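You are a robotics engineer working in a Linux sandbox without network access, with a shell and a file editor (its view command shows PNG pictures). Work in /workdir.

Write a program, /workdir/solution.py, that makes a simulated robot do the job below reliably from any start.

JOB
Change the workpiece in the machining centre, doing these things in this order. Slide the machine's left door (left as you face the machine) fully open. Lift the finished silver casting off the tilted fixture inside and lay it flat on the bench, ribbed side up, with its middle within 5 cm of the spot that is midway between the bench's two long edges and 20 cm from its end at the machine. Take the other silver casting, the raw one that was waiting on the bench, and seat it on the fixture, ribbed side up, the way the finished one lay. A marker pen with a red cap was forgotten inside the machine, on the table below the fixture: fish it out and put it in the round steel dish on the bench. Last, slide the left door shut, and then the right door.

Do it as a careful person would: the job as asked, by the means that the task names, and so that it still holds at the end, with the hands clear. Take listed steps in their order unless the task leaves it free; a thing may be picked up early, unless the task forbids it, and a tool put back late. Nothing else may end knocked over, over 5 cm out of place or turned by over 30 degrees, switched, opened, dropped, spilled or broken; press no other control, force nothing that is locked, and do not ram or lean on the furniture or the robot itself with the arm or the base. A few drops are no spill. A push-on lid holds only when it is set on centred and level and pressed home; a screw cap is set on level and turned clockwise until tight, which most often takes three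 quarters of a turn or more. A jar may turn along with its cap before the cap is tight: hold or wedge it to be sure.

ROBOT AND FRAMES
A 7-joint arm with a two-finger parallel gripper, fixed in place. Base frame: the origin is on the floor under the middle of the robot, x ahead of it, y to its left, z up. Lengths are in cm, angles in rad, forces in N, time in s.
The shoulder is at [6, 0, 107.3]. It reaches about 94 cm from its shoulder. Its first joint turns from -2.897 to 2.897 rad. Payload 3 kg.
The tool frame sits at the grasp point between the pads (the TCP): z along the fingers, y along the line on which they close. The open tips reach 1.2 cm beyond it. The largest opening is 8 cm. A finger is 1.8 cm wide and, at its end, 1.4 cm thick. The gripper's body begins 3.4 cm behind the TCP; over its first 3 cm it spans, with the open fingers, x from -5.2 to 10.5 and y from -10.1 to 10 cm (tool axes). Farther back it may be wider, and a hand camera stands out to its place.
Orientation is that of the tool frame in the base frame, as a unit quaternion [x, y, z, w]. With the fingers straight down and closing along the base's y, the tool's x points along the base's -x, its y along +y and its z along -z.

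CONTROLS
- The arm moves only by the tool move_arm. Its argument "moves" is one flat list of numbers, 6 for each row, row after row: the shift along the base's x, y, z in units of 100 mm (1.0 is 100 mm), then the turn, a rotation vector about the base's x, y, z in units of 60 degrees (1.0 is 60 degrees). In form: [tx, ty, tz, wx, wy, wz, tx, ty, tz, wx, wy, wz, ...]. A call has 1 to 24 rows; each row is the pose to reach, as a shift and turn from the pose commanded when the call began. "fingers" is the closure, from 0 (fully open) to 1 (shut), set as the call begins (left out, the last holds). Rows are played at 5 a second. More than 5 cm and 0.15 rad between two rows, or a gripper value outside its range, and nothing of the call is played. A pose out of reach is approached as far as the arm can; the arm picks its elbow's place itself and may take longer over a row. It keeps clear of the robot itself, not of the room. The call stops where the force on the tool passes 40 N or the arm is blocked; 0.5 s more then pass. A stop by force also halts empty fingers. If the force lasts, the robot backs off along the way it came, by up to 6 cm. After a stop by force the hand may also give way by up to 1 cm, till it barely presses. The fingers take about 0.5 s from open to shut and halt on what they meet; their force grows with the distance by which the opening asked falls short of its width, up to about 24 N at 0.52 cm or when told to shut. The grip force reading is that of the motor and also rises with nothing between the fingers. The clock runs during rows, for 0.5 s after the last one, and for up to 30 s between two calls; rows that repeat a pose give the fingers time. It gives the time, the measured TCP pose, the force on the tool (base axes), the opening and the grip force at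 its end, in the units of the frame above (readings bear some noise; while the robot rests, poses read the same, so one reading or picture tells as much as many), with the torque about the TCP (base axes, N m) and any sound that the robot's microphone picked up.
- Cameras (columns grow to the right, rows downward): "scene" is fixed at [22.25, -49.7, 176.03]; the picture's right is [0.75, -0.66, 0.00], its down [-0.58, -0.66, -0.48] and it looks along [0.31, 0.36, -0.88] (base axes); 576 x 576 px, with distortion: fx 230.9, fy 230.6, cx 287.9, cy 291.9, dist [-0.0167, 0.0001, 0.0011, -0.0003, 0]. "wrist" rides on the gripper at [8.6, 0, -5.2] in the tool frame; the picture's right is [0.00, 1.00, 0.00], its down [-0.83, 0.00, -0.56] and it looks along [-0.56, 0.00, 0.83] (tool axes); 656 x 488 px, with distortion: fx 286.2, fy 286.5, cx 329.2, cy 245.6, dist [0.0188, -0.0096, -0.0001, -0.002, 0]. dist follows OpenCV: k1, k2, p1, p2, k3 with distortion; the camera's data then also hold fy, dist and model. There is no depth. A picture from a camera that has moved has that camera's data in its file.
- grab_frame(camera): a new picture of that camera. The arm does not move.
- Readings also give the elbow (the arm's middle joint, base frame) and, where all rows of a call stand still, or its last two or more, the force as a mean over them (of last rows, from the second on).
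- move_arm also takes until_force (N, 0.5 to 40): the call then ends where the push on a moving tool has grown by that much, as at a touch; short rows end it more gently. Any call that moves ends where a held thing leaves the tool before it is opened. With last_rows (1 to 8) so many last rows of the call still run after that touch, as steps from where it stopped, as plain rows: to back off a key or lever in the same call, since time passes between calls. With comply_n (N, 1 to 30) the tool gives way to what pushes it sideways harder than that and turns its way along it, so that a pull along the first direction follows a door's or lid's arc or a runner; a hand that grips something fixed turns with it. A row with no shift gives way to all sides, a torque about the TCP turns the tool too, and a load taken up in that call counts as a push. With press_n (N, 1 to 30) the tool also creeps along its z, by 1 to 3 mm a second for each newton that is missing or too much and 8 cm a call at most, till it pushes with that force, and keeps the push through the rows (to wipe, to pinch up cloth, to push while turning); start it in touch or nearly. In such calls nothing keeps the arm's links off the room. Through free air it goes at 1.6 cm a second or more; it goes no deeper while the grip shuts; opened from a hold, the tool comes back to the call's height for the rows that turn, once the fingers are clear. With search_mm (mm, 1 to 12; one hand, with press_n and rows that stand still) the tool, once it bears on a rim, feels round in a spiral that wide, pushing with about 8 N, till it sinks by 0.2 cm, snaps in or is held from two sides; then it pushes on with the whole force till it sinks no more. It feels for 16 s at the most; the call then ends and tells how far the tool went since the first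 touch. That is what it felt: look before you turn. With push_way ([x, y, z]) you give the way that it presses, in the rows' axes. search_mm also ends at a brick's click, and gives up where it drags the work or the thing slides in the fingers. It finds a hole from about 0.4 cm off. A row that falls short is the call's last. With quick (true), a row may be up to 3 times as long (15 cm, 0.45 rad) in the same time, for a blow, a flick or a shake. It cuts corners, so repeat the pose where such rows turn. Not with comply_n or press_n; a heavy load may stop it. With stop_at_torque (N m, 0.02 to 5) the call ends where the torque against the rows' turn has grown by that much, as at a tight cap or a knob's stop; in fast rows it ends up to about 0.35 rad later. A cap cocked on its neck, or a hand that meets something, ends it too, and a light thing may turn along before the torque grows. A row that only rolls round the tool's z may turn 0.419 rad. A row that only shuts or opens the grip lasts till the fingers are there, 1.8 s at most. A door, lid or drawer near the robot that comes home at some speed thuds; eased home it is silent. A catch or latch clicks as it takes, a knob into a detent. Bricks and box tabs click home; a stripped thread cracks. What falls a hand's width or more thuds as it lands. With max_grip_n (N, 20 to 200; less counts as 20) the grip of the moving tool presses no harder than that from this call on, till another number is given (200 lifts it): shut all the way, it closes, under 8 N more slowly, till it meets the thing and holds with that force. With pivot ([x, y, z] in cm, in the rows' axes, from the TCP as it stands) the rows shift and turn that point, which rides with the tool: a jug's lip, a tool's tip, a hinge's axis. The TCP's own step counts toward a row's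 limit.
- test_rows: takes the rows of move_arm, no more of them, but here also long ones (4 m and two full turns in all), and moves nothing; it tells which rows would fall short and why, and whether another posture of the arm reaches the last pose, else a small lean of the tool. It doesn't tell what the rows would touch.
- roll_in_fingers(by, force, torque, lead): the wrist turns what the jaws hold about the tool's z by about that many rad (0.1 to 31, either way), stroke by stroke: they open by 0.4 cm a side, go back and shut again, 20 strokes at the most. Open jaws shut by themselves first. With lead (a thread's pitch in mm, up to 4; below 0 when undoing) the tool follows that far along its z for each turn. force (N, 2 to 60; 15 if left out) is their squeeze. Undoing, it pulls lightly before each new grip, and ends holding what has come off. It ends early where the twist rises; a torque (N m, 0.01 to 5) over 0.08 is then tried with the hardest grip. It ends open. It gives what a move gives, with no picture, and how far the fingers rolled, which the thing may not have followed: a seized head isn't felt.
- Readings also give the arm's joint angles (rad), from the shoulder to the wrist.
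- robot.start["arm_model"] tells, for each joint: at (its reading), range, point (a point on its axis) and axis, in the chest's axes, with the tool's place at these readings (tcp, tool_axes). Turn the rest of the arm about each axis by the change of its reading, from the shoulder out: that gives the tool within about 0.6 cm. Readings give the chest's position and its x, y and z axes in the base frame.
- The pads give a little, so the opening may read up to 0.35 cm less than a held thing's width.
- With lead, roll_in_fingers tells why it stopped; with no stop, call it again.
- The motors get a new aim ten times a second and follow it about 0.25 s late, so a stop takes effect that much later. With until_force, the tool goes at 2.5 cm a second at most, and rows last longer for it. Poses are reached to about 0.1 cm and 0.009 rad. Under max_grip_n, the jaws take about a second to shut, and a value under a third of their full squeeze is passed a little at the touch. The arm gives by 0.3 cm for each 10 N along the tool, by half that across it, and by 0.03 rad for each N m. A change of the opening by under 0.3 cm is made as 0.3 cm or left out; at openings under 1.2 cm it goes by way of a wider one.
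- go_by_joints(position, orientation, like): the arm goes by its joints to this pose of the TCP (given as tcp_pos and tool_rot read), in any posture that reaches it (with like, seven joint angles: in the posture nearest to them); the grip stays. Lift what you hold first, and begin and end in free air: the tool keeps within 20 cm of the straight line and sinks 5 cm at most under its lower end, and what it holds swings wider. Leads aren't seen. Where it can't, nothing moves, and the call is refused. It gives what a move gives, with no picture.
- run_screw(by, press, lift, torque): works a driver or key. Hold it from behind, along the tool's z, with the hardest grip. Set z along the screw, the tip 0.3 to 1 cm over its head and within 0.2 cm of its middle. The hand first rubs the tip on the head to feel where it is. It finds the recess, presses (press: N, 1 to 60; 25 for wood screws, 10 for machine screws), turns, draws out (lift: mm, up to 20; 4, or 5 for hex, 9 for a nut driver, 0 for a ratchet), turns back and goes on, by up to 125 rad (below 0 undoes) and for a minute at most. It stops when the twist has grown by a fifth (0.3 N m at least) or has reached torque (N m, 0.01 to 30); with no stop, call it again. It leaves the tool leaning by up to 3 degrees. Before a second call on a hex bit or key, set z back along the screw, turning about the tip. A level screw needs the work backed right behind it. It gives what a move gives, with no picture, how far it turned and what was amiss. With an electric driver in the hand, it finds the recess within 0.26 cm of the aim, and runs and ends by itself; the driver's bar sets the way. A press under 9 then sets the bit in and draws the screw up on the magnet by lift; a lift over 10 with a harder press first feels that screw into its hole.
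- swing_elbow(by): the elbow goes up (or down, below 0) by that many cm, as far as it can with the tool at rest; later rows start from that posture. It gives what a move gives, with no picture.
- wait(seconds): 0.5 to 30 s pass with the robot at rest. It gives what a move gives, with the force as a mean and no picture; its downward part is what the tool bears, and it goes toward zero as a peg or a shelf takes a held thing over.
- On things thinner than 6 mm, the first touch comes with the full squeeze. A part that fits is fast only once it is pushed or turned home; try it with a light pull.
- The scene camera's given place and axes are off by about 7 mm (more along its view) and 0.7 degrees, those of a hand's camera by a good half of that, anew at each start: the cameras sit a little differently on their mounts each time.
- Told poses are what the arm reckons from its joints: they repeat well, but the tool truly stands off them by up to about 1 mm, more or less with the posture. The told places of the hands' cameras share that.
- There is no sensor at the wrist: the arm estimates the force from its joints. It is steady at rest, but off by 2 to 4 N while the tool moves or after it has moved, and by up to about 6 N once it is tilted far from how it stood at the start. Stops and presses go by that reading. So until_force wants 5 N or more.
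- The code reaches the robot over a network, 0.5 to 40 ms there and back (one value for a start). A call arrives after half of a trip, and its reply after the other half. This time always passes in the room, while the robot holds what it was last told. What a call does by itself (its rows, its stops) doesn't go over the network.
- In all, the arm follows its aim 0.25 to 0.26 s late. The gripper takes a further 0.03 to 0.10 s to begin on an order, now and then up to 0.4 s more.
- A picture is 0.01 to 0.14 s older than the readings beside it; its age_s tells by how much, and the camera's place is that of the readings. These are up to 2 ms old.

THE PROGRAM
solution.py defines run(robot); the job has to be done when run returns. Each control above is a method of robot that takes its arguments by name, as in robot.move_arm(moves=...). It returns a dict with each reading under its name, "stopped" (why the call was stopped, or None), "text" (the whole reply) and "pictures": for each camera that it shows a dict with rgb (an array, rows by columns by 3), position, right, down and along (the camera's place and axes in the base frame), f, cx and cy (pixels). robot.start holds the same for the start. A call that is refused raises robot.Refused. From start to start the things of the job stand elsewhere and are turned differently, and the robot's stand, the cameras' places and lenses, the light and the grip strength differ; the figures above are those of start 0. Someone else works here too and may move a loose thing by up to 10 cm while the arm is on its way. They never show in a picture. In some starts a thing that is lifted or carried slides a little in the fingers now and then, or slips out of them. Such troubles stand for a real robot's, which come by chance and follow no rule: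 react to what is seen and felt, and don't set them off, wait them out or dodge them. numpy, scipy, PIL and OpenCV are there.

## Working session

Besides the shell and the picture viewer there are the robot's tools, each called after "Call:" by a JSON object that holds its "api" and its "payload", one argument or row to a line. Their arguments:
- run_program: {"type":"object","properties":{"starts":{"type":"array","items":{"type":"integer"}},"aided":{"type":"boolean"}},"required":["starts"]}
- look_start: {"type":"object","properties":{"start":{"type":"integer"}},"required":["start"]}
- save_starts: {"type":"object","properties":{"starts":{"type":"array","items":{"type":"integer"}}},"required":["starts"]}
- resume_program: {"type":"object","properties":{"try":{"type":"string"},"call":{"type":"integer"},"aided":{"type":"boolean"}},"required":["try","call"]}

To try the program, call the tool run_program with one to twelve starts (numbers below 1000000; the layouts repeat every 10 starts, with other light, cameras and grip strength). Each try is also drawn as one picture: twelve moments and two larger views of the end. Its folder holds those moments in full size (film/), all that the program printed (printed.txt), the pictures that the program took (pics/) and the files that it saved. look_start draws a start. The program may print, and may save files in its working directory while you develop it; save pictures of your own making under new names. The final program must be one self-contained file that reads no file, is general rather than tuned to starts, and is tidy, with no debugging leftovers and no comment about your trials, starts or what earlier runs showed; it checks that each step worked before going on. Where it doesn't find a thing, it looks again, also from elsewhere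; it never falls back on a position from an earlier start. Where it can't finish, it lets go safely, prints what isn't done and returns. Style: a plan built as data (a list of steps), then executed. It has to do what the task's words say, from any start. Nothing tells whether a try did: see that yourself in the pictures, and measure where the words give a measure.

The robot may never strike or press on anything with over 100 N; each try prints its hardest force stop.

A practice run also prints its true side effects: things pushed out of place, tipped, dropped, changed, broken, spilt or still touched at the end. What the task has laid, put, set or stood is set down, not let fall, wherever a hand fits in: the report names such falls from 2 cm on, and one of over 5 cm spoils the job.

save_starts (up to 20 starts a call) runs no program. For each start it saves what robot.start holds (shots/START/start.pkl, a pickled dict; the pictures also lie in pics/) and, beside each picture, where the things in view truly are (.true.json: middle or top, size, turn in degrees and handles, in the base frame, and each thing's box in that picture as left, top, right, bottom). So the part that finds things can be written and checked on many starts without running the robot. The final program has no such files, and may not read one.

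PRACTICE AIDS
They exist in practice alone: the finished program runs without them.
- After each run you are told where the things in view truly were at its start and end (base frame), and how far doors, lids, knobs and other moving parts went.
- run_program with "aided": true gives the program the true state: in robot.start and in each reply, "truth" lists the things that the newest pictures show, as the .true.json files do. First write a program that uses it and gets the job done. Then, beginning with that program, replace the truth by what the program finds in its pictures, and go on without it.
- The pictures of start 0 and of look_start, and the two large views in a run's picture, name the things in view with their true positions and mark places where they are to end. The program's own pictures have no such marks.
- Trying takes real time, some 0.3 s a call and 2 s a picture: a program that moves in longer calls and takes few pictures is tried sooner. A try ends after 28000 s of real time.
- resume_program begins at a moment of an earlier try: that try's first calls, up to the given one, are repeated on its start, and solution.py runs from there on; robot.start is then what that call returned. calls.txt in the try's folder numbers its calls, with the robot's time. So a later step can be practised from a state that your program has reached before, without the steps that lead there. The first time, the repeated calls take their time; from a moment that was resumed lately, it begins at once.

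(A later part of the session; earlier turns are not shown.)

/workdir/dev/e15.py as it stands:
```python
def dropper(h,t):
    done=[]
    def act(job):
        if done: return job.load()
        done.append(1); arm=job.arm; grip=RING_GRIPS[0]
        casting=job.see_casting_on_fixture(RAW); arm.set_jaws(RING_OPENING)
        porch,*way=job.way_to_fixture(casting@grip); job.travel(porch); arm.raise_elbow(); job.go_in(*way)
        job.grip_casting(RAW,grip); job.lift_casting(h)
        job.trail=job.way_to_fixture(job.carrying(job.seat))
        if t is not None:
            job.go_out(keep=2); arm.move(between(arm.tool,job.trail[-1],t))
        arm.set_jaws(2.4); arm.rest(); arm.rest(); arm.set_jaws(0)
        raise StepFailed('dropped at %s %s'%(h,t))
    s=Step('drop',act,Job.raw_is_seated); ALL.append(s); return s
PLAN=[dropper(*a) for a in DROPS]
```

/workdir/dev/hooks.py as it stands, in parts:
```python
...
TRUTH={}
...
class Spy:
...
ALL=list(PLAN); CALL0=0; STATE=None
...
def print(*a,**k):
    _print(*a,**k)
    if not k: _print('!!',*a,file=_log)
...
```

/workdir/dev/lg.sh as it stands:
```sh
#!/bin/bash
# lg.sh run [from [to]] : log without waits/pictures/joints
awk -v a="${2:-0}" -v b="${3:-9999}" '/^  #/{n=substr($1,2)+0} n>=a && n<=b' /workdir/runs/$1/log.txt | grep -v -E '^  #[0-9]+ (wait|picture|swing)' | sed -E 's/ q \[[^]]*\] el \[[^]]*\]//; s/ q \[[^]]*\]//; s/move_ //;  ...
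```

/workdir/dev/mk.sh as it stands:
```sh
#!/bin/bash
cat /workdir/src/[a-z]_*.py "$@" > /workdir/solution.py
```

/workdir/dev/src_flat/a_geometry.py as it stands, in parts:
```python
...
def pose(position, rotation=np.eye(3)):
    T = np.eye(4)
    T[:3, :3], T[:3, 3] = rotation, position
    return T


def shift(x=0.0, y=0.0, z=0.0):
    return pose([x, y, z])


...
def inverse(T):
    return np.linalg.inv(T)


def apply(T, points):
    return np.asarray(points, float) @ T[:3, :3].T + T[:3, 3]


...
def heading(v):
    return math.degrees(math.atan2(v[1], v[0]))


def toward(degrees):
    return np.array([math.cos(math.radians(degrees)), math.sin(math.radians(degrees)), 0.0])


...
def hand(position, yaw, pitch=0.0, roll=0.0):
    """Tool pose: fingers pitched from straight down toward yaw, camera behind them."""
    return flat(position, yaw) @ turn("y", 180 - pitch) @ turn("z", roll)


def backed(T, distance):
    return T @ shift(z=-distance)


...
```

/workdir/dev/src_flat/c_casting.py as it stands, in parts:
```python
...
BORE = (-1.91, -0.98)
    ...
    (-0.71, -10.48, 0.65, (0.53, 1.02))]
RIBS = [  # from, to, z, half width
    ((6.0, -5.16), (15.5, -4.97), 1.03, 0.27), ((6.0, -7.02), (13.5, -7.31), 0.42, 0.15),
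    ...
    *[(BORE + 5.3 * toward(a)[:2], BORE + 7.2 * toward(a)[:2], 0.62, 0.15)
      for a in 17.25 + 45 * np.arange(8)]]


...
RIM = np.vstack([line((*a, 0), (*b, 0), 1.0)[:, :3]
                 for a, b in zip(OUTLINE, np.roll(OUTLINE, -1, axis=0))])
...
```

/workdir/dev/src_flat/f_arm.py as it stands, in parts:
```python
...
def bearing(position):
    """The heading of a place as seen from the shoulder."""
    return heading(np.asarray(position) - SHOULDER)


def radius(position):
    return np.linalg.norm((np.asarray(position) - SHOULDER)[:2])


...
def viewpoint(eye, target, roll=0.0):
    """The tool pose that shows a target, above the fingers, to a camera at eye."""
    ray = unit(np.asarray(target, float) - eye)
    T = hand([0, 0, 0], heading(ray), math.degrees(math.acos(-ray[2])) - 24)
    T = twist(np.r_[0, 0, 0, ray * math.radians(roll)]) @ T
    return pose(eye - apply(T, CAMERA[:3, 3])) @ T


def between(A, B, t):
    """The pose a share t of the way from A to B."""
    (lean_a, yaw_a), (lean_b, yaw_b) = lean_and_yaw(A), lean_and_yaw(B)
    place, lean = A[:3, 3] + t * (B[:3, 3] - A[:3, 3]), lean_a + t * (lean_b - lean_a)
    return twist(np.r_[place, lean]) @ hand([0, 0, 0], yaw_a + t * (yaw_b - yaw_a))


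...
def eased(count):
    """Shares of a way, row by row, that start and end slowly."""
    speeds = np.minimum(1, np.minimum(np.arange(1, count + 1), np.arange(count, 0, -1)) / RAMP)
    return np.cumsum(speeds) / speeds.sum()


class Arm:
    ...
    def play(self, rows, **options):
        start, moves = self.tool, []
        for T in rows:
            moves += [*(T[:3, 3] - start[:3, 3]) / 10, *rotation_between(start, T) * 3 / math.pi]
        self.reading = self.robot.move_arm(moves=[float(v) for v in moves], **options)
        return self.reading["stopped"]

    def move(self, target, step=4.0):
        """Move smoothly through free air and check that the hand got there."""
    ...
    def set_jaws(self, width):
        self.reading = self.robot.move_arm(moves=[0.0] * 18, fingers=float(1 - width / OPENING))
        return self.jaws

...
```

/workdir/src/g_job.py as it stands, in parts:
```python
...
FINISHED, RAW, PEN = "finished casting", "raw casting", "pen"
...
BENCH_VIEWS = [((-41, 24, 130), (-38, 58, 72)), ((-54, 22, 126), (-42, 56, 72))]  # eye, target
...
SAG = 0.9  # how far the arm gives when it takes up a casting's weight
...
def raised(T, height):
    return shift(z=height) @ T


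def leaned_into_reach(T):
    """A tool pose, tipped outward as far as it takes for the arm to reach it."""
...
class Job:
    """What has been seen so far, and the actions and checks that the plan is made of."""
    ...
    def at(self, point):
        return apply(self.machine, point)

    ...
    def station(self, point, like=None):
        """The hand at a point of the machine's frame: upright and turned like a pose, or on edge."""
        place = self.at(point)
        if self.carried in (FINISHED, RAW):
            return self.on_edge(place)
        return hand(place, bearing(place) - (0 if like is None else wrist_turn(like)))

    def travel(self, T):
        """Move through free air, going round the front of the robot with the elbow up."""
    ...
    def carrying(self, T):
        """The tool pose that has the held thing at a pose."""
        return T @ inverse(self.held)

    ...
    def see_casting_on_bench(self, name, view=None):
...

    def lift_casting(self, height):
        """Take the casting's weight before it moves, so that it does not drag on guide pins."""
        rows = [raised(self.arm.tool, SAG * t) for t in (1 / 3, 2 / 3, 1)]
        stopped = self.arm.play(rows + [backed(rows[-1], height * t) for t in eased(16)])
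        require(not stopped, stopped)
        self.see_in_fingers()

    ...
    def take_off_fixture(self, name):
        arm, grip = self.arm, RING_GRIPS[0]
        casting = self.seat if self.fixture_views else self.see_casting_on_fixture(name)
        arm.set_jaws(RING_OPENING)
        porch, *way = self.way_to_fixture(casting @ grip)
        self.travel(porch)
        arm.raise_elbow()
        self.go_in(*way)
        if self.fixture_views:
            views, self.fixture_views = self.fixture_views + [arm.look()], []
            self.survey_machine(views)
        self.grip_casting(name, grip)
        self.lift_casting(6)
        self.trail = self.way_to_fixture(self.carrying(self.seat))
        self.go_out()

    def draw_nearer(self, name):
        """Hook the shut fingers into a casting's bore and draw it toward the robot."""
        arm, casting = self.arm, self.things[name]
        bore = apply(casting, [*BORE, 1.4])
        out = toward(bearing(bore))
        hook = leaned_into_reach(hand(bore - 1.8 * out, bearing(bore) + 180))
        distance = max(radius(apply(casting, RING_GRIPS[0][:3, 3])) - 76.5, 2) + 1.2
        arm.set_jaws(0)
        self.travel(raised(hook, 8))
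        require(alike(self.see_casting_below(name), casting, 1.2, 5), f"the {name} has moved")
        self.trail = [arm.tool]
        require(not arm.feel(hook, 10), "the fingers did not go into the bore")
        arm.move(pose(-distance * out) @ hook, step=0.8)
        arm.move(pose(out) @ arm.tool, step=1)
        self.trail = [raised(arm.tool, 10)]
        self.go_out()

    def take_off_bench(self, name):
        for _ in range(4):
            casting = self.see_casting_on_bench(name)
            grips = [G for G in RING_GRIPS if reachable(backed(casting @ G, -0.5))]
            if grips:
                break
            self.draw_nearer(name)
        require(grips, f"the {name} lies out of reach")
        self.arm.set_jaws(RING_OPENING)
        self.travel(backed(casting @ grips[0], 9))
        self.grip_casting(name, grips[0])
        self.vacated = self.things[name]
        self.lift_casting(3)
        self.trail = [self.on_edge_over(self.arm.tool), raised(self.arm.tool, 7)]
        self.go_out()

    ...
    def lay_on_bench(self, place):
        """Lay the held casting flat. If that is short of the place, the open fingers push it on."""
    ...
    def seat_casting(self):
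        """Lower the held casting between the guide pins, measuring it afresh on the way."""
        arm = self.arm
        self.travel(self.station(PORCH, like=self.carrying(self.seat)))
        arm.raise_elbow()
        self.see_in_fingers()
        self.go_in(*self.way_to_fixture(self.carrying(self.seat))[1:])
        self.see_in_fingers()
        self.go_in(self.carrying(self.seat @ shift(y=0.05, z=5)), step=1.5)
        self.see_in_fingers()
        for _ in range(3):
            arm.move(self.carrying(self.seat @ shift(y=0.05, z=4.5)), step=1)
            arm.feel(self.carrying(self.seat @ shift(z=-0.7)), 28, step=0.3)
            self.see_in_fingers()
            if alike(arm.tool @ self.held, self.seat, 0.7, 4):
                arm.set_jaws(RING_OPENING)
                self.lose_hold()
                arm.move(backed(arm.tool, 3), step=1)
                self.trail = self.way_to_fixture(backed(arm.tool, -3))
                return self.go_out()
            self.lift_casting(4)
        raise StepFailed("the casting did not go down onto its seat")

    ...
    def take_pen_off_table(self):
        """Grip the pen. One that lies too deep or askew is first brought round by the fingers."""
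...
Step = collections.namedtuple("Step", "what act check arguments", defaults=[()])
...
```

```bash
cd /workdir; dev/lg.sh 035_start19 0 85 | grep -E 'truth|!!|==|>|thud|row' | cut -c1-130
```

```text
== drop | call 120
 > search_casting T[ 78.84 -37.66 125.5 ] yaw -134.9 tilt 35.0 | 0.58
 > casting_near T[ 78.83 -37.8 125.52] yaw -134.8 tilt 34.9 | 0.80
 > casting_near T[ 78.76 -37.8 125.53] yaw -134.9 tilt 35.0 | 0.76
 > casting_near T[ 78.74 -37.82 125.53] yaw -134.9 tilt 34.9 | 0.79
 #15 t=298.2 [75.77 -38.38 125.44] F [-3.7 0.1 -1.1] w 2.64 0.0 row 20: the force on the tool changed b 
 truth: raw timing cover [78.0 -37.1 127.3] -135.0 31
 > casting_in_fingers T[ 77.96 -37.1 127.37] yaw -134.8 tilt 30.9 | 0.74
 truth: raw timing cover [78.7 -37.8 125.5] -135.0 35
!! Trouble with 'drop': dropped at 2 None
 > search_casting T[ 78.84 -37.96 125.5 ] yaw -134.9 tilt 35.0 | 0.59
 > casting_near T[ 78.73 -37.84 125.52] yaw -134.8 tilt 35.0 | 0.81
== drop | call 154
 > search_casting T[ 78.84 -37.96 125.5 ] yaw -134.9 tilt 35.0 | 0.60
 > casting_near T[ 78.78 -37.85 125.54] yaw -134.8 tilt 35.0 | 0.82
 > casting_near T[ 78.72 -37.82 125.53] yaw -134.9 tilt 35.0 | 0.76
 > casting_near T[ 78.71 -37.84 125.52] yaw -134.9 tilt 35.0 | 0.79
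 #50 t=380.3 [75.77 -38.43 125.47] F [-1.6 -0.9 -0.6] w 2.6 0.0 row 21: the force on the tool changed b 
 truth: raw timing cover [77.2 -36.3 129.3] -135.0 32
 > casting_in_fingers T[ 77.16 -36.27 129.34] yaw -134.8 tilt 31.9 | 0.77
 truth: raw timing cover [76.1 -35.2 125.2] -135.0 28
!! Trouble with 'drop': dropped at 4 None
 > search_casting T[ 76.14 -35.26 125.5 ] yaw -135.9 tilt 35.0 | 0.38
 > casting_near T[ 79.17 -36.49 123.13] yaw -135.7 tilt 37.5 | 0.49
 > casting_near T[ 76.24 -35.18 125.15] yaw -134.4 tilt 28.4 | 0.78
 > search_casting T[ 76.35 -35.21 125.5 ] yaw -135.9 tilt 35.0 | 0.38
 > casting_near T[ 79.22 -36.28 124.17] yaw -134.1 tilt 38.5 | 0.44
 > casting_near T[ 76.25 -35.17 125.13] yaw -134.4 tilt 28.4 | 0.77
 > casting_near T[ 76.14 -35.17 125.19] yaw -134.5 tilt 28.3 | 0.76
 > casting_near T[ 76.12 -35.17 125.2 ] yaw -134.5 tilt 28.3 | 0.79
 #85 t=465.3 [73.11 -35.77 125.27] F [-2.8 0.6 0.6] w 2.6 0.0 row 21: the force on the tool changed b 
```

View /workdir/runs/035_start19/film.png

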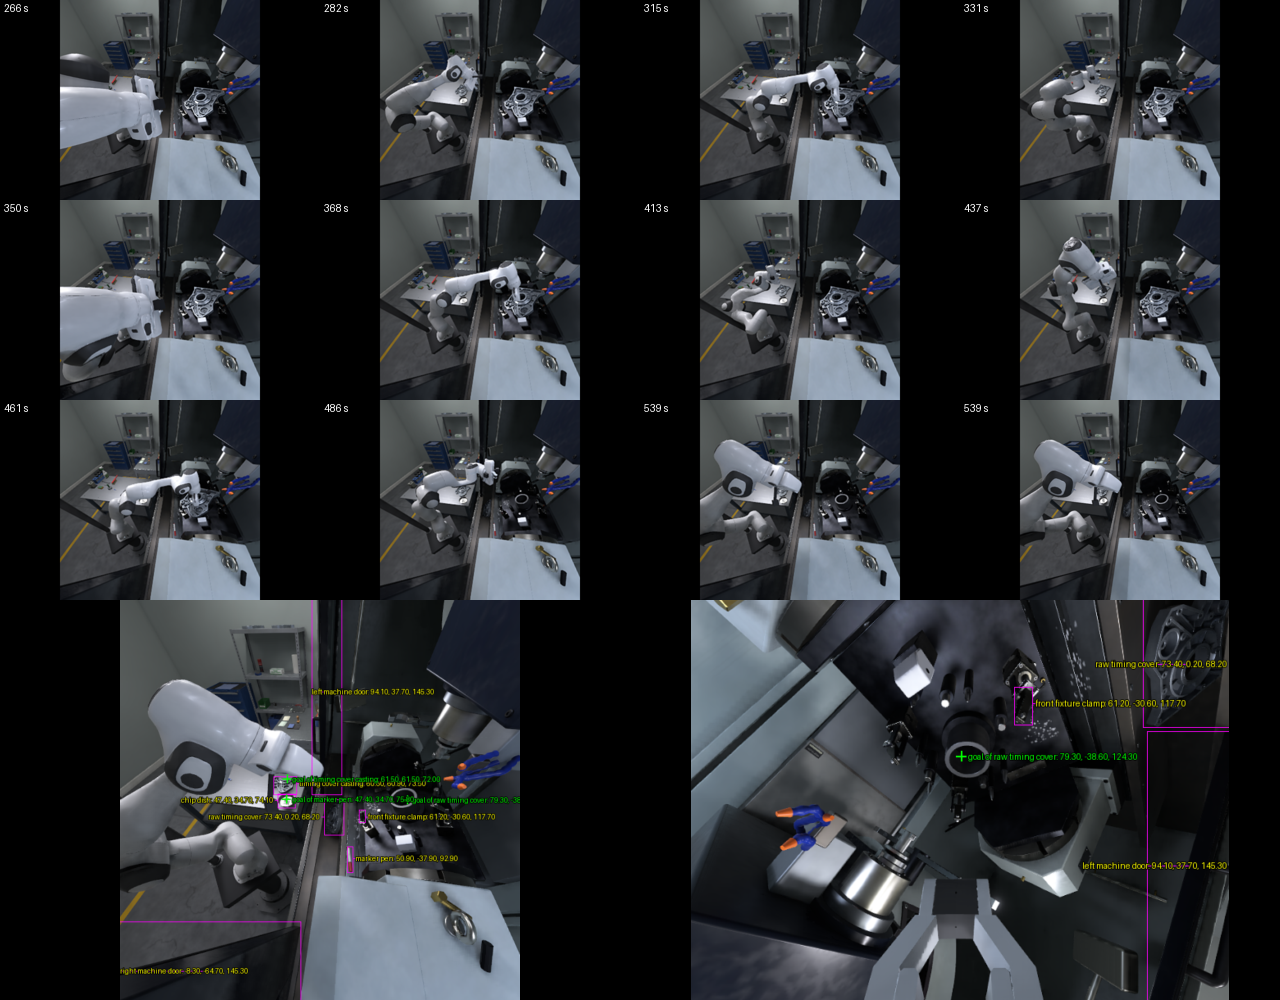

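```bash
cd /workdir; dev/lg.sh 035_start19 85 99 | cut -c1-150
```

```text
 #85 t=465.3 [73.11 -35.77 125.27] F [-2.8 0.6 0.6] w 2.6 0.0 row 21: the force on the tool changed b 
 #86 t=466.6 [73.15 -35.74 125.29] F [-1.4 0.4 1.0] w 1.33 21.0 
 truth: raw timing cover [74.2 -33.4 131.2] -133.0 42
 #87 t=470.9 [71.1 -33.9 131.35] F [0.8 -2.6 -13.0] w 1.3 20.8 
 > casting_in_fingers T[ 74.21 -33.41 131.19] yaw -132.6 tilt 41.8 | 0.67
 held: tcp in casting [ 2.48 -1.43 1.34] [-0.4 13.66 -3.56]
 truth: raw timing cover [75.4 -33.2 125.8] -131.0 16
 #90 t=475.1 [71.23 -34.16 134.57] F [-1.1 -0.8 0.0] w 0.0 16.1 
 truth: raw timing cover [74.2 -29.2 124.3] -138.0 19
 #91 t=475.8 [71.21 -34.09 134.53] F [-0.5 -2.0 -1.9] w 0.0 16.3 row 1: the held thing left the tool; th 
!! Trouble with 'drop': stopped in row 1: the held thing left the tool; the commanded pose is now the measured one
 truth: raw timing cover [60.1 -7.4 71.6] -128.0 99
 truth: raw timing cover [73.4 0.2 68.2] -116.0 64
 #93 t=481.3 [66.73 -24.92 139.26] F [-1.8 -1.3 1.0] w 0.0 16.8 
 #94 t=485.8 [62.25 -15.88 144.01] F [-0.6 -1.8 -2.2] w 0.0 16.2 
 #95 t=489.8 [53.71 -0.34 139.5] F [-1.7 -1.0 -0.7] w 0.0 16.8 
 #96 t=493.7 [45.17 15.25 134.98] F [-0.5 -1.3 -1.1] w 0.0 16.2 
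 #97 t=497.8 [41.1 -1.43 140.32] F [-2.0 1.2 0.2] w 0.0 16.2 
 #98 t=501.9 [37.01 -18.05 145.65] F [-0.3 -0.5 -1.0] w 0.0 16.4 
 #99 t=506.0 [33.0 -34.66 150.91] F [-0.2 -0.9 -1.2] w 0.0 16.7 
```

```bash
cd /workdir && python3 - <<'E'
p='src/g_job.py'; s=open(p).read()
def rep(a,b):
    global s
    assert s.count(a)==1,(s.count(a),a)
    s=s.replace(a,b)
rep('''    def lift_casting(self, height):
        """Take the casting's weight before it moves, so that it does not drag on guide pins."""
        rows = [raised(self.arm.tool, SAG * t) for t in (1 / 3, 2 / 3, 1)]
        stopped = self.arm.play(rows + [backed(rows[-1], height * t) for t in eased(16)])
''','''    def lift_casting(self, T):
        """Lift the casting to a pose, taking its weight first so that it drags on no guide pin."""
        rows = [raised(self.arm.tool, SAG * t) for t in (1 / 3, 2 / 3, 1)]
        end = raised(self.carrying(T), SAG)
        stopped = self.arm.play(rows + [between(rows[-1], end, t) for t in eased(16)])
''')
rep('self.lift_casting(6)','self.lift_casting(self.seat @ shift(z=5))')
rep('self.lift_casting(4)','self.lift_casting(self.seat @ shift(z=4))')
rep('self.lift_casting(3)','self.lift_casting(raised(self.vacated, 3))')
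open(p,'w').write(s)
E
cd dev; sed -i 's/job.lift_casting(h)/job.lift_casting(job.seat@shift(z=h))/' e15.py; cat > e16.py <<'E'
def run(robot):
    job=Job(Spy(robot)); arm=job.arm
    job.take_pen_off_table(); last=None
    try:
        for i in range(30):
            job.travel(viewpoint(job.at(BENCH_VIEWS[0][0]),job.at(BENCH_VIEWS[0][1])) if i%2==0 else job.station((-5,0,125)))
            t=TRUTH['marker pen']; s=np.round(apply(inverse(arm.tool),t['centre']),1)
            if last is None or np.abs(s-last).max()>0.15: print(i,arm.jaws,s,end='; '); last=s
    except StepFailed as e: print(i,e)
E
./mk.sh hooks.py r.py e16.py
```

```text
(no output)
```

Call:
{"api": "resume_program", "payload": {
  "try": "030_start19",
  "call": 120,
  "aided": true
}}

```text
start 19: the program ran to its end; ended at 500 s after 111 calls; force stops 0; side effects: marker was dropped, not set down; marker pen was let fall 121 cm into its place; picture: runs/036_start19/film.png
truly, at the start (base frame, cm): left machine door middle [62.4, 6.1, 145.3], slid to 0.0 (shut 0.0, open 44.8); timing cover casting middle [78.7, -37.8, 125.5], turned -135.0 degrees; robot bench top [36.4, 105.0, 72.0], turned -135.0 degrees; raw timing cover middle [19.1, 70.1, 73.5], turned -135.0 degrees; fixture seat top [79.3, -38.6, 124.3], turned -135.0 degrees; marker pen middle [50.9, -37.9, 92.9], turned -127.0 degrees; chip dish middle [47.4, 34.7, 74.1], turned -135.0 degrees; right machine door middle [-8.3, -64.7, 145.3], slid to 44.8 (shut 0.0, open 44.8)
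truly, at the end (base frame, cm): left machine door middle [94.1, 37.7, 145.3], slid to 44.8 (shut 0.0, open 44.8); timing cover casting middle [60.6, 60.9, 73.5], turned -112.0 degrees; robot bench top [36.4, 105.0, 72.0], turned -135.0 degrees; raw timing cover middle [78.8, -37.8, 125.5], turned -135.0 degrees; fixture seat top [79.3, -38.6, 124.3], turned -135.0 degrees; marker pen middle [12.5, 19.0, 32.0], turned 25.0 degrees; chip dish middle [47.4, 34.7, 74.1], turned -135.0 degrees; right machine door middle [-8.3, -64.7, 145.3], slid to 44.8 (shut 0.0, open 44.8)
truly, parts that move: left machine door slides from 0 (shut) to 448 (open) mm: 0 at the start, 0 to 448 on the way, 448 at the end; right machine door slides from 0 (shut) to 448 (open) mm: 448 at the start, 448 to 448 on the way, 448 at the end; front fixture clamp turns from 0 (shut) to 72 (open) degrees: 72 at the start, 72 to 72 on the way, 72 at the end; front piston rod slides from 0 (shut) to 13 (open) mm: 13.3 at the start, 13.3 to 13.3 on the way, 13.3 at the end; tilting fixture turns from 0 (shut) to 35 (open) degrees: 35 at the start, 35 to 35 on the way, 35 at the end; right fixture clamp turns from 0 (shut) to 72 (open) degrees: 72 at the start, 72 to 72 on the way, 72 at the end; right piston rod slides from 0 (shut) to 13 (open) mm: 13.3 at the start, 13.3 to 13.3 on the way, 13.3 at the end; left fixture clamp turns from 0 (shut) to 72 (open) degrees: 72 at the start, 72 to 72 on the way, 72 at the end
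0 1.61 [-0.5 -0.   1.5]; 10 1.61 [-0.4 -0.1  1.7]; 15 1.61 [-0.4 -0.   1.9]; 16 1.61 [-0.3 -0.   2.2]; 17 1.55 [-0.2 -0.   2.6]; 20 1.55 [-0.  -0.1  3. ]; 23 stopped in row 8: the held thing left the tool; the commanded pose is now the measured one
```

```bash
cd /workdir && python3 - <<'E'
p='src/g_job.py'; s=open(p).read()
def rep(a,b):
    global s
    assert s.count(a)==1,(s.count(a),a)
    s=s.replace(a,b)
rep('''        """Hook the shut fingers into a casting's bore and draw it toward the robot."""''','''        """Hook the shut fingers into a casting's bore, or a nearer pocket, and draw it in."""''')
rep('''        hook = leaned_into_reach(hand(bore - 1.8 * out, bearing(bore) + 180))
''','''        place = bore - 1.8 * out if radius(bore) < 87 else min(apply(casting, POCKETS), key=radius)
        hook = leaned_into_reach(hand(place, bearing(bore) + 180))
''')
rep('''the fingers did not go into the bore''','''the fingers did not go into the casting''')
open(p,'w').write(s)
p='src/c_casting.py'; s=open(p).read()
rep('''      for a in 17.25 + 45 * np.arange(8)]]
''','''      for a in SPOKES]]
POCKETS = [(*(BORE + 6.45 * toward(a)[:2]), 1.55) for a in SPOKES + 22.5]  # between the spokes
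''')
rep('''RIBS = [  # from''','''SPOKES = 17.25 + 45 * np.arange(8)
RIBS = [  # from''')
open(p,'w').write(s)
E
cd dev; grep -n '==' ../runs/030_start13/log.txt; python3 res.py 030_start13 4 4; cat > e17.py <<'E'
def shove(dist,side):
    def act(job):
        arm=job.arm; T=job.see_casting_on_bench(RAW)
        out=toward(bearing(T[:3,3])+side); rim=apply(T,RIM); lat=np.abs((rim-T[:3,3])@np.cross([0,0,1],out))
        near=rim[lat<1.5][np.argmin(rim[lat<1.5]@out)]
        a=hand([*(near-4*out)[:2],73.9],bearing(near)+180); arm.set_jaws(0)
        job.travel(raised(a,10)); arm.move(a,step=1); arm.move(leaned_into_reach(pose((dist+3)*out)@a),step=0.6); arm.move(pose(-2*out)@arm.tool); arm.move(raised(pose(-2*out)@arm.tool,12))
        T=job.see_casting_on_bench(RAW); print('r_bore',radius(apply(T,[*BORE,0])),heading(T[:3,0]))
        job.take_off_bench(RAW); print('taken at',job.vacated[:3,3]); job.lay_on_bench(np.array([19.,78.,73.5]))
    s=Step('shove',act,lambda j:True); ALL.append(s); return s
PLAN=[shove(7,0),shove(12,10),shove(14,-10),shove(15,0)]
TRIES=2
E
./mk.sh hooks.py r.py e17.py
```

```text
1:== find the machine | call 0
20:== open the left door | call 15
42:== find the bench, the raw casting and the dish | call 34
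50:== lay the finished casting on the bench | call 37
115:== seat the raw casting on the fixture | call 76
202:== put the pen in the dish | call 131
264:== shut the left door | call 169
287:== shut the right door | call 189
resume at call 76
```

Call:
{"api": "resume_program", "payload": {
  "try": "030_start13",
  "call": 76,
  "aided": true
}}

```text
start 13: the program ran to its end; ended at 384 s after 87 calls; force stops 3, the hardest at 40 N; side effects: usb stick was pushed out of place; picture: runs/037_start13/film.png
truly, at the start (base frame, cm): left machine door middle [62.4, 13.1, 145.3], slid to 0.0 (shut 0.0, open 44.8); timing cover casting middle [78.7, -30.8, 125.5], turned -135.0 degrees; robot bench top [36.4, 112.1, 72.0], turned -135.0 degrees; raw timing cover middle [21.9, 80.5, 73.5], turned 52.0 degrees; fixture seat top [79.3, -31.5, 124.3], turned -135.0 degrees; marker pen middle [59.4, -22.8, 92.9], turned 93.0 degrees; chip dish middle [47.4, 41.7, 74.1], turned -135.0 degrees; right machine door middle [-8.3, -57.6, 145.3], slid to 44.8 (shut 0.0, open 44.8)
truly, at the end (base frame, cm): left machine door middle [94.1, 44.8, 145.3], slid to 44.8 (shut 0.0, open 44.8); timing cover casting middle [60.1, 67.7, 73.5], turned -137.0 degrees; robot bench top [36.4, 112.1, 72.0], turned -135.0 degrees; raw timing cover middle [21.4, 94.5, 73.5], turned -98.0 degrees; fixture seat top [79.3, -31.5, 124.3], turned -135.0 degrees; marker pen middle [59.4, -22.8, 92.9], turned 93.0 degrees; chip dish middle [47.4, 41.7, 74.1], turned -135.0 degrees; right machine door middle [-8.3, -57.6, 145.3], slid to 44.8 (shut 0.0, open 44.8); plug gauge middle [7.1, 114.6, 77.7], turned -45.0 degrees
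truly, parts that move: left machine door slides from 0 (shut) to 448 (open) mm: 0 at the start, 0 to 448 on the way, 448 at the end; right machine door slides from 0 (shut) to 448 (open) mm: 448 at the start, 448 to 448 on the way, 448 at the end; front fixture clamp turns from 0 (shut) to 72 (open) degrees: 72 at the start, 72 to 72 on the way, 72 at the end; front piston rod slides from 0 (shut) to 13 (open) mm: 13.3 at the start, 13.3 to 13.3 on the way, 13.3 at the end; right fixture clamp turns from 0 (shut) to 72 (open) degrees: 72 at the start, 72 to 72 on the way, 72 at the end; tilting fixture turns from 0 (shut) to 35 (open) degrees: 35 at the start, 35 to 35 on the way, 35 at the end; left fixture clamp turns from 0 (shut) to 72 (open) degrees: 72 at the start, 72 to 72 on the way, 72 at the end; right piston rod slides from 0 (shut) to 13 (open) mm: 13.3 at the start, 13.3 to 13.3 on the way, 13.3 at the end
r_bore 85.8043748443109 39.104746873087116
taken at [20.19 74.47 73.52]
Trouble with 'shove': stopped in row 5: the force on the tool passed its limit at 40 N (the readings are from after the stop); the commanded pose is now the measured one
Trouble with 'shove': stopped in row 14: the force on the tool passed its limit at 40 N (the readings are from after the stop); the commanded pose is now the measured one
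Trouble with 'shove': stopped in row 7: the force on the tool passed its limit at 40 N (the readings are from after the stop); the commanded pose is now the measured one
The job is done.
```

```bash
cd /workdir; ls; ls src dev | head -100; wc -l src/*.py; dev/lg.sh 037_start13 2>&1 | tail -60
```

```text
dev
pics
runs
shots
solution.py
src
start0
v
dev:
base.py
cal.pkl
cal0.pkl
e1.py
e10.py
e11.py
e12.py
e13.py
e14.py
e15.py
e15a.py
e16.py
e17.py
e2.py
e3.py
e4.py
e5.py
e6.py
e7.py
e8.py
e9.py
hooks.py
inhand.pkl
lg.sh
lib.py
mk.sh
r.py
res.py
sheet.py
src_flat
sum.sh
t1.py
t10.py
t11.py
t12.py
t13.py
t14.py
t15.py
t16.py
t17.py
t18.py
t19.py
t2.py
t20.py
t21.py
t22.py
t23.py
t24.py
t25.py
t26.py
t27.py
t28.py
t29.py
t3.py
t4.py
t5.py
t6.py
t7.py
t8.py
t9.py

src:
a_geometry.py
b_vision.py
c_casting.py
d_machine.py
e_bench.py
f_arm.py
g_job.py
  111 src/a_geometry.py
  160 src/b_vision.py
  104 src/c_casting.py
   74 src/d_machine.py
  111 src/e_bench.py
  144 src/f_arm.py
  664 src/g_job.py
 1368 total
!! taken at [20.19 74.47 73.52]
 > landing T[19. 78. 73.5] yaw -89.5 tilt 0.0
 truth: raw timing cover [18.5 76.7 99.4] 145.0 96
 #46 t=278.3 [17.52 75.42 101.89] F [-4.8 1.7 -13.3] w 1.29 24.0 
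 truth: raw timing cover [17.3 78.2 92.0] -48.0 49
 #47 t=282.3 [17.56 75.36 93.16] F [-2.2 -1.3 -11.2] w 1.29 23.8 
 truth: raw timing cover [19.0 78.0 83.5] -89.0 1
 #48 t=286.6 [17.63 75.4 84.42] F [-0.5 0.9 -11.4] w 1.29 23.9 
 > casting_in_fingers T[19.07 78.06 83.58] yaw -89.2 tilt 1.0 | 0.74
 held: tcp in casting [ 2.65 -1.51 0.86] [ 0.26 -1.07 -1.07]
 > landing T[19. 78. 73.5] yaw -89.5 tilt 0.0
 #51 t=290.3 [17.58 75.34 84.35] F [0.2 0.1 -11.7] w 1.29 23.5 
 truth: raw timing cover [18.8 77.9 75.9] -89.0 0
 #52 t=292.5 [17.54 75.3 76.87] F [-1.3 0.3 -12.4] w 1.29 24.4 
 truth: raw timing cover [18.8 78.0 73.5] -90.0 0
 #53 t=296.2 [17.47 75.43 74.45] F [-1.9 -2.7 -0.1] w 1.29 23.2 
 #54 t=298.4 [17.48 75.35 74.44] F [-0.7 -0.2 0.8] w 2.58 0.0 
 #55 t=300.4 [17.45 75.41 76.83] F [-1.8 0.6 -0.8] w 2.58 0.1 
 #56 t=302.5 [17.52 75.33 88.37] F [-0.4 0.4 -0.3] w 2.58 0.1 
== shove | call 132
 #57 t=306.5 [16.92 65.47 105.05] F [0.1 0.4 -0.7] w 2.58 0.0 
 > search_casting T[18.88 77.99 73.5 ] yaw -89.0 tilt 0.0 | 0.61
 > casting_near T[18.9 77.93 73.41] yaw -89.7 tilt 0.3 | 0.79
 #60 t=309.9 [16.91 65.46 105.05] F [0.0 0.3 -0.7] w 0.0 19.0 
 #61 t=313.9 [17.64 61.34 94.5] F [-0.9 0.7 0.2] w 0.0 19.0 
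 #62 t=317.8 [18.45 57.3 83.82] F [-0.5 -0.8 -0.4] w 0.0 18.7 
 #63 t=321.1 [18.36 57.31 73.95] F [-1.1 -0.5 -0.8] w 0.0 18.3 
 truth: raw timing cover [18.7 82.7 73.5] -92.0 0
 #64 t=325.1 [18.31 64.7 74.21] F [0.5 -6.8 8.2] w 0.0 18.8 
 truth: raw timing cover [18.6 83.6 73.5] -93.0 0
 #65 t=326.6 [18.18 65.64 74.14] F [-0.9 0.2 0.4] w 0.0 0.1 row 5: the force on the tool passed its 
!! Trouble with 'shove': stopped in row 5: the force on the tool passed its limit at 40 N (the readings are from after the stop); the commanded pose i
== shove | call 142
 #67 t=331.6 [17.51 65.45 89.58] F [-0.4 0.0 0.0] w 0.0 0.1 
 #68 t=335.6 [16.88 65.38 105.13] F [-0.8 0.1 -0.3] w 0.0 0.1 
 > search_casting T[18.77 83.64 73.5 ] yaw -93.0 tilt 0.0 | 0.58
 > casting_near T[18.72 83.59 73.37] yaw -93.5 tilt 0.3 | 0.78
 #71 t=338.8 [16.89 65.38 105.11] F [-0.8 0.1 -0.3] w 0.0 0.1 
 #72 t=342.7 [13.61 63.82 94.53] F [-1.7 0.9 2.2] w 0.0 0.1 
 #73 t=346.7 [10.37 62.34 83.84] F [0.4 0.9 0.9] w 0.0 0.1 
 #74 t=350.0 [10.38 62.35 73.95] F [-1.2 -0.6 -0.1] w 0.0 0.0 
 truth: raw timing cover [19.3 86.2 73.5] -95.0 0
 #75 t=353.4 [12.27 67.94 73.98] F [-0.8 -0.6 -1.1] w 0.0 0.0 row 14: the force on the tool passed it 
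!! Trouble with 'shove': stopped in row 14: the force on the tool passed its limit at 40 N (the readings are from after the stop); the commanded pose 
== shove | call 152
 truth: raw timing cover [19.5 86.6 73.5] -95.0 0
 #77 t=358.4 [14.44 69.23 89.51] F [-0.6 -0.1 0.1] w 0.0 0.0 
 #78 t=362.3 [16.76 70.43 105.15] F [0.1 -0.1 -0.9] w 0.0 0.0 
 > search_casting T[19.57 86.6 73.5 ] yaw -95.0 tilt 0.0 | 0.62
 > casting_near T[19.59 86.62 73.38] yaw -95.1 tilt 0.3 | 0.79
 #81 t=365.4 [16.77 70.42 105.19] F [0.6 0.2 -0.5] w 0.0 0.0 
 #82 t=369.4 [15.91 67.92 94.55] F [1.0 0.2 -0.4] w 0.0 0.0 
 #83 t=373.3 [15.11 65.29 83.89] F [-1.7 -0.3 1.1] w 0.0 0.0 
 #84 t=376.7 [15.13 65.29 73.91] F [-0.3 -1.4 0.6] w 0.0 0.0 
 truth: raw timing cover [20.9 92.7 73.5] -97.0 0
 #85 t=381.2 [16.39 74.11 73.95] F [-2.5 -7.9 6.3] w 0.04 0.5 
 truth: raw timing cover [21.4 94.5 73.5] -98.0 0
 #86 t=383.1 [16.77 75.91 74.02] F [-0.4 -0.9 0.2] w 0.0 0.2 row 7: the force on the tool passed its 
!! Trouble with 'shove': stopped in row 7: the force on the tool passed its limit at 40 N (the readings are from after the stop); the commanded pose i
!! The job is done.
```

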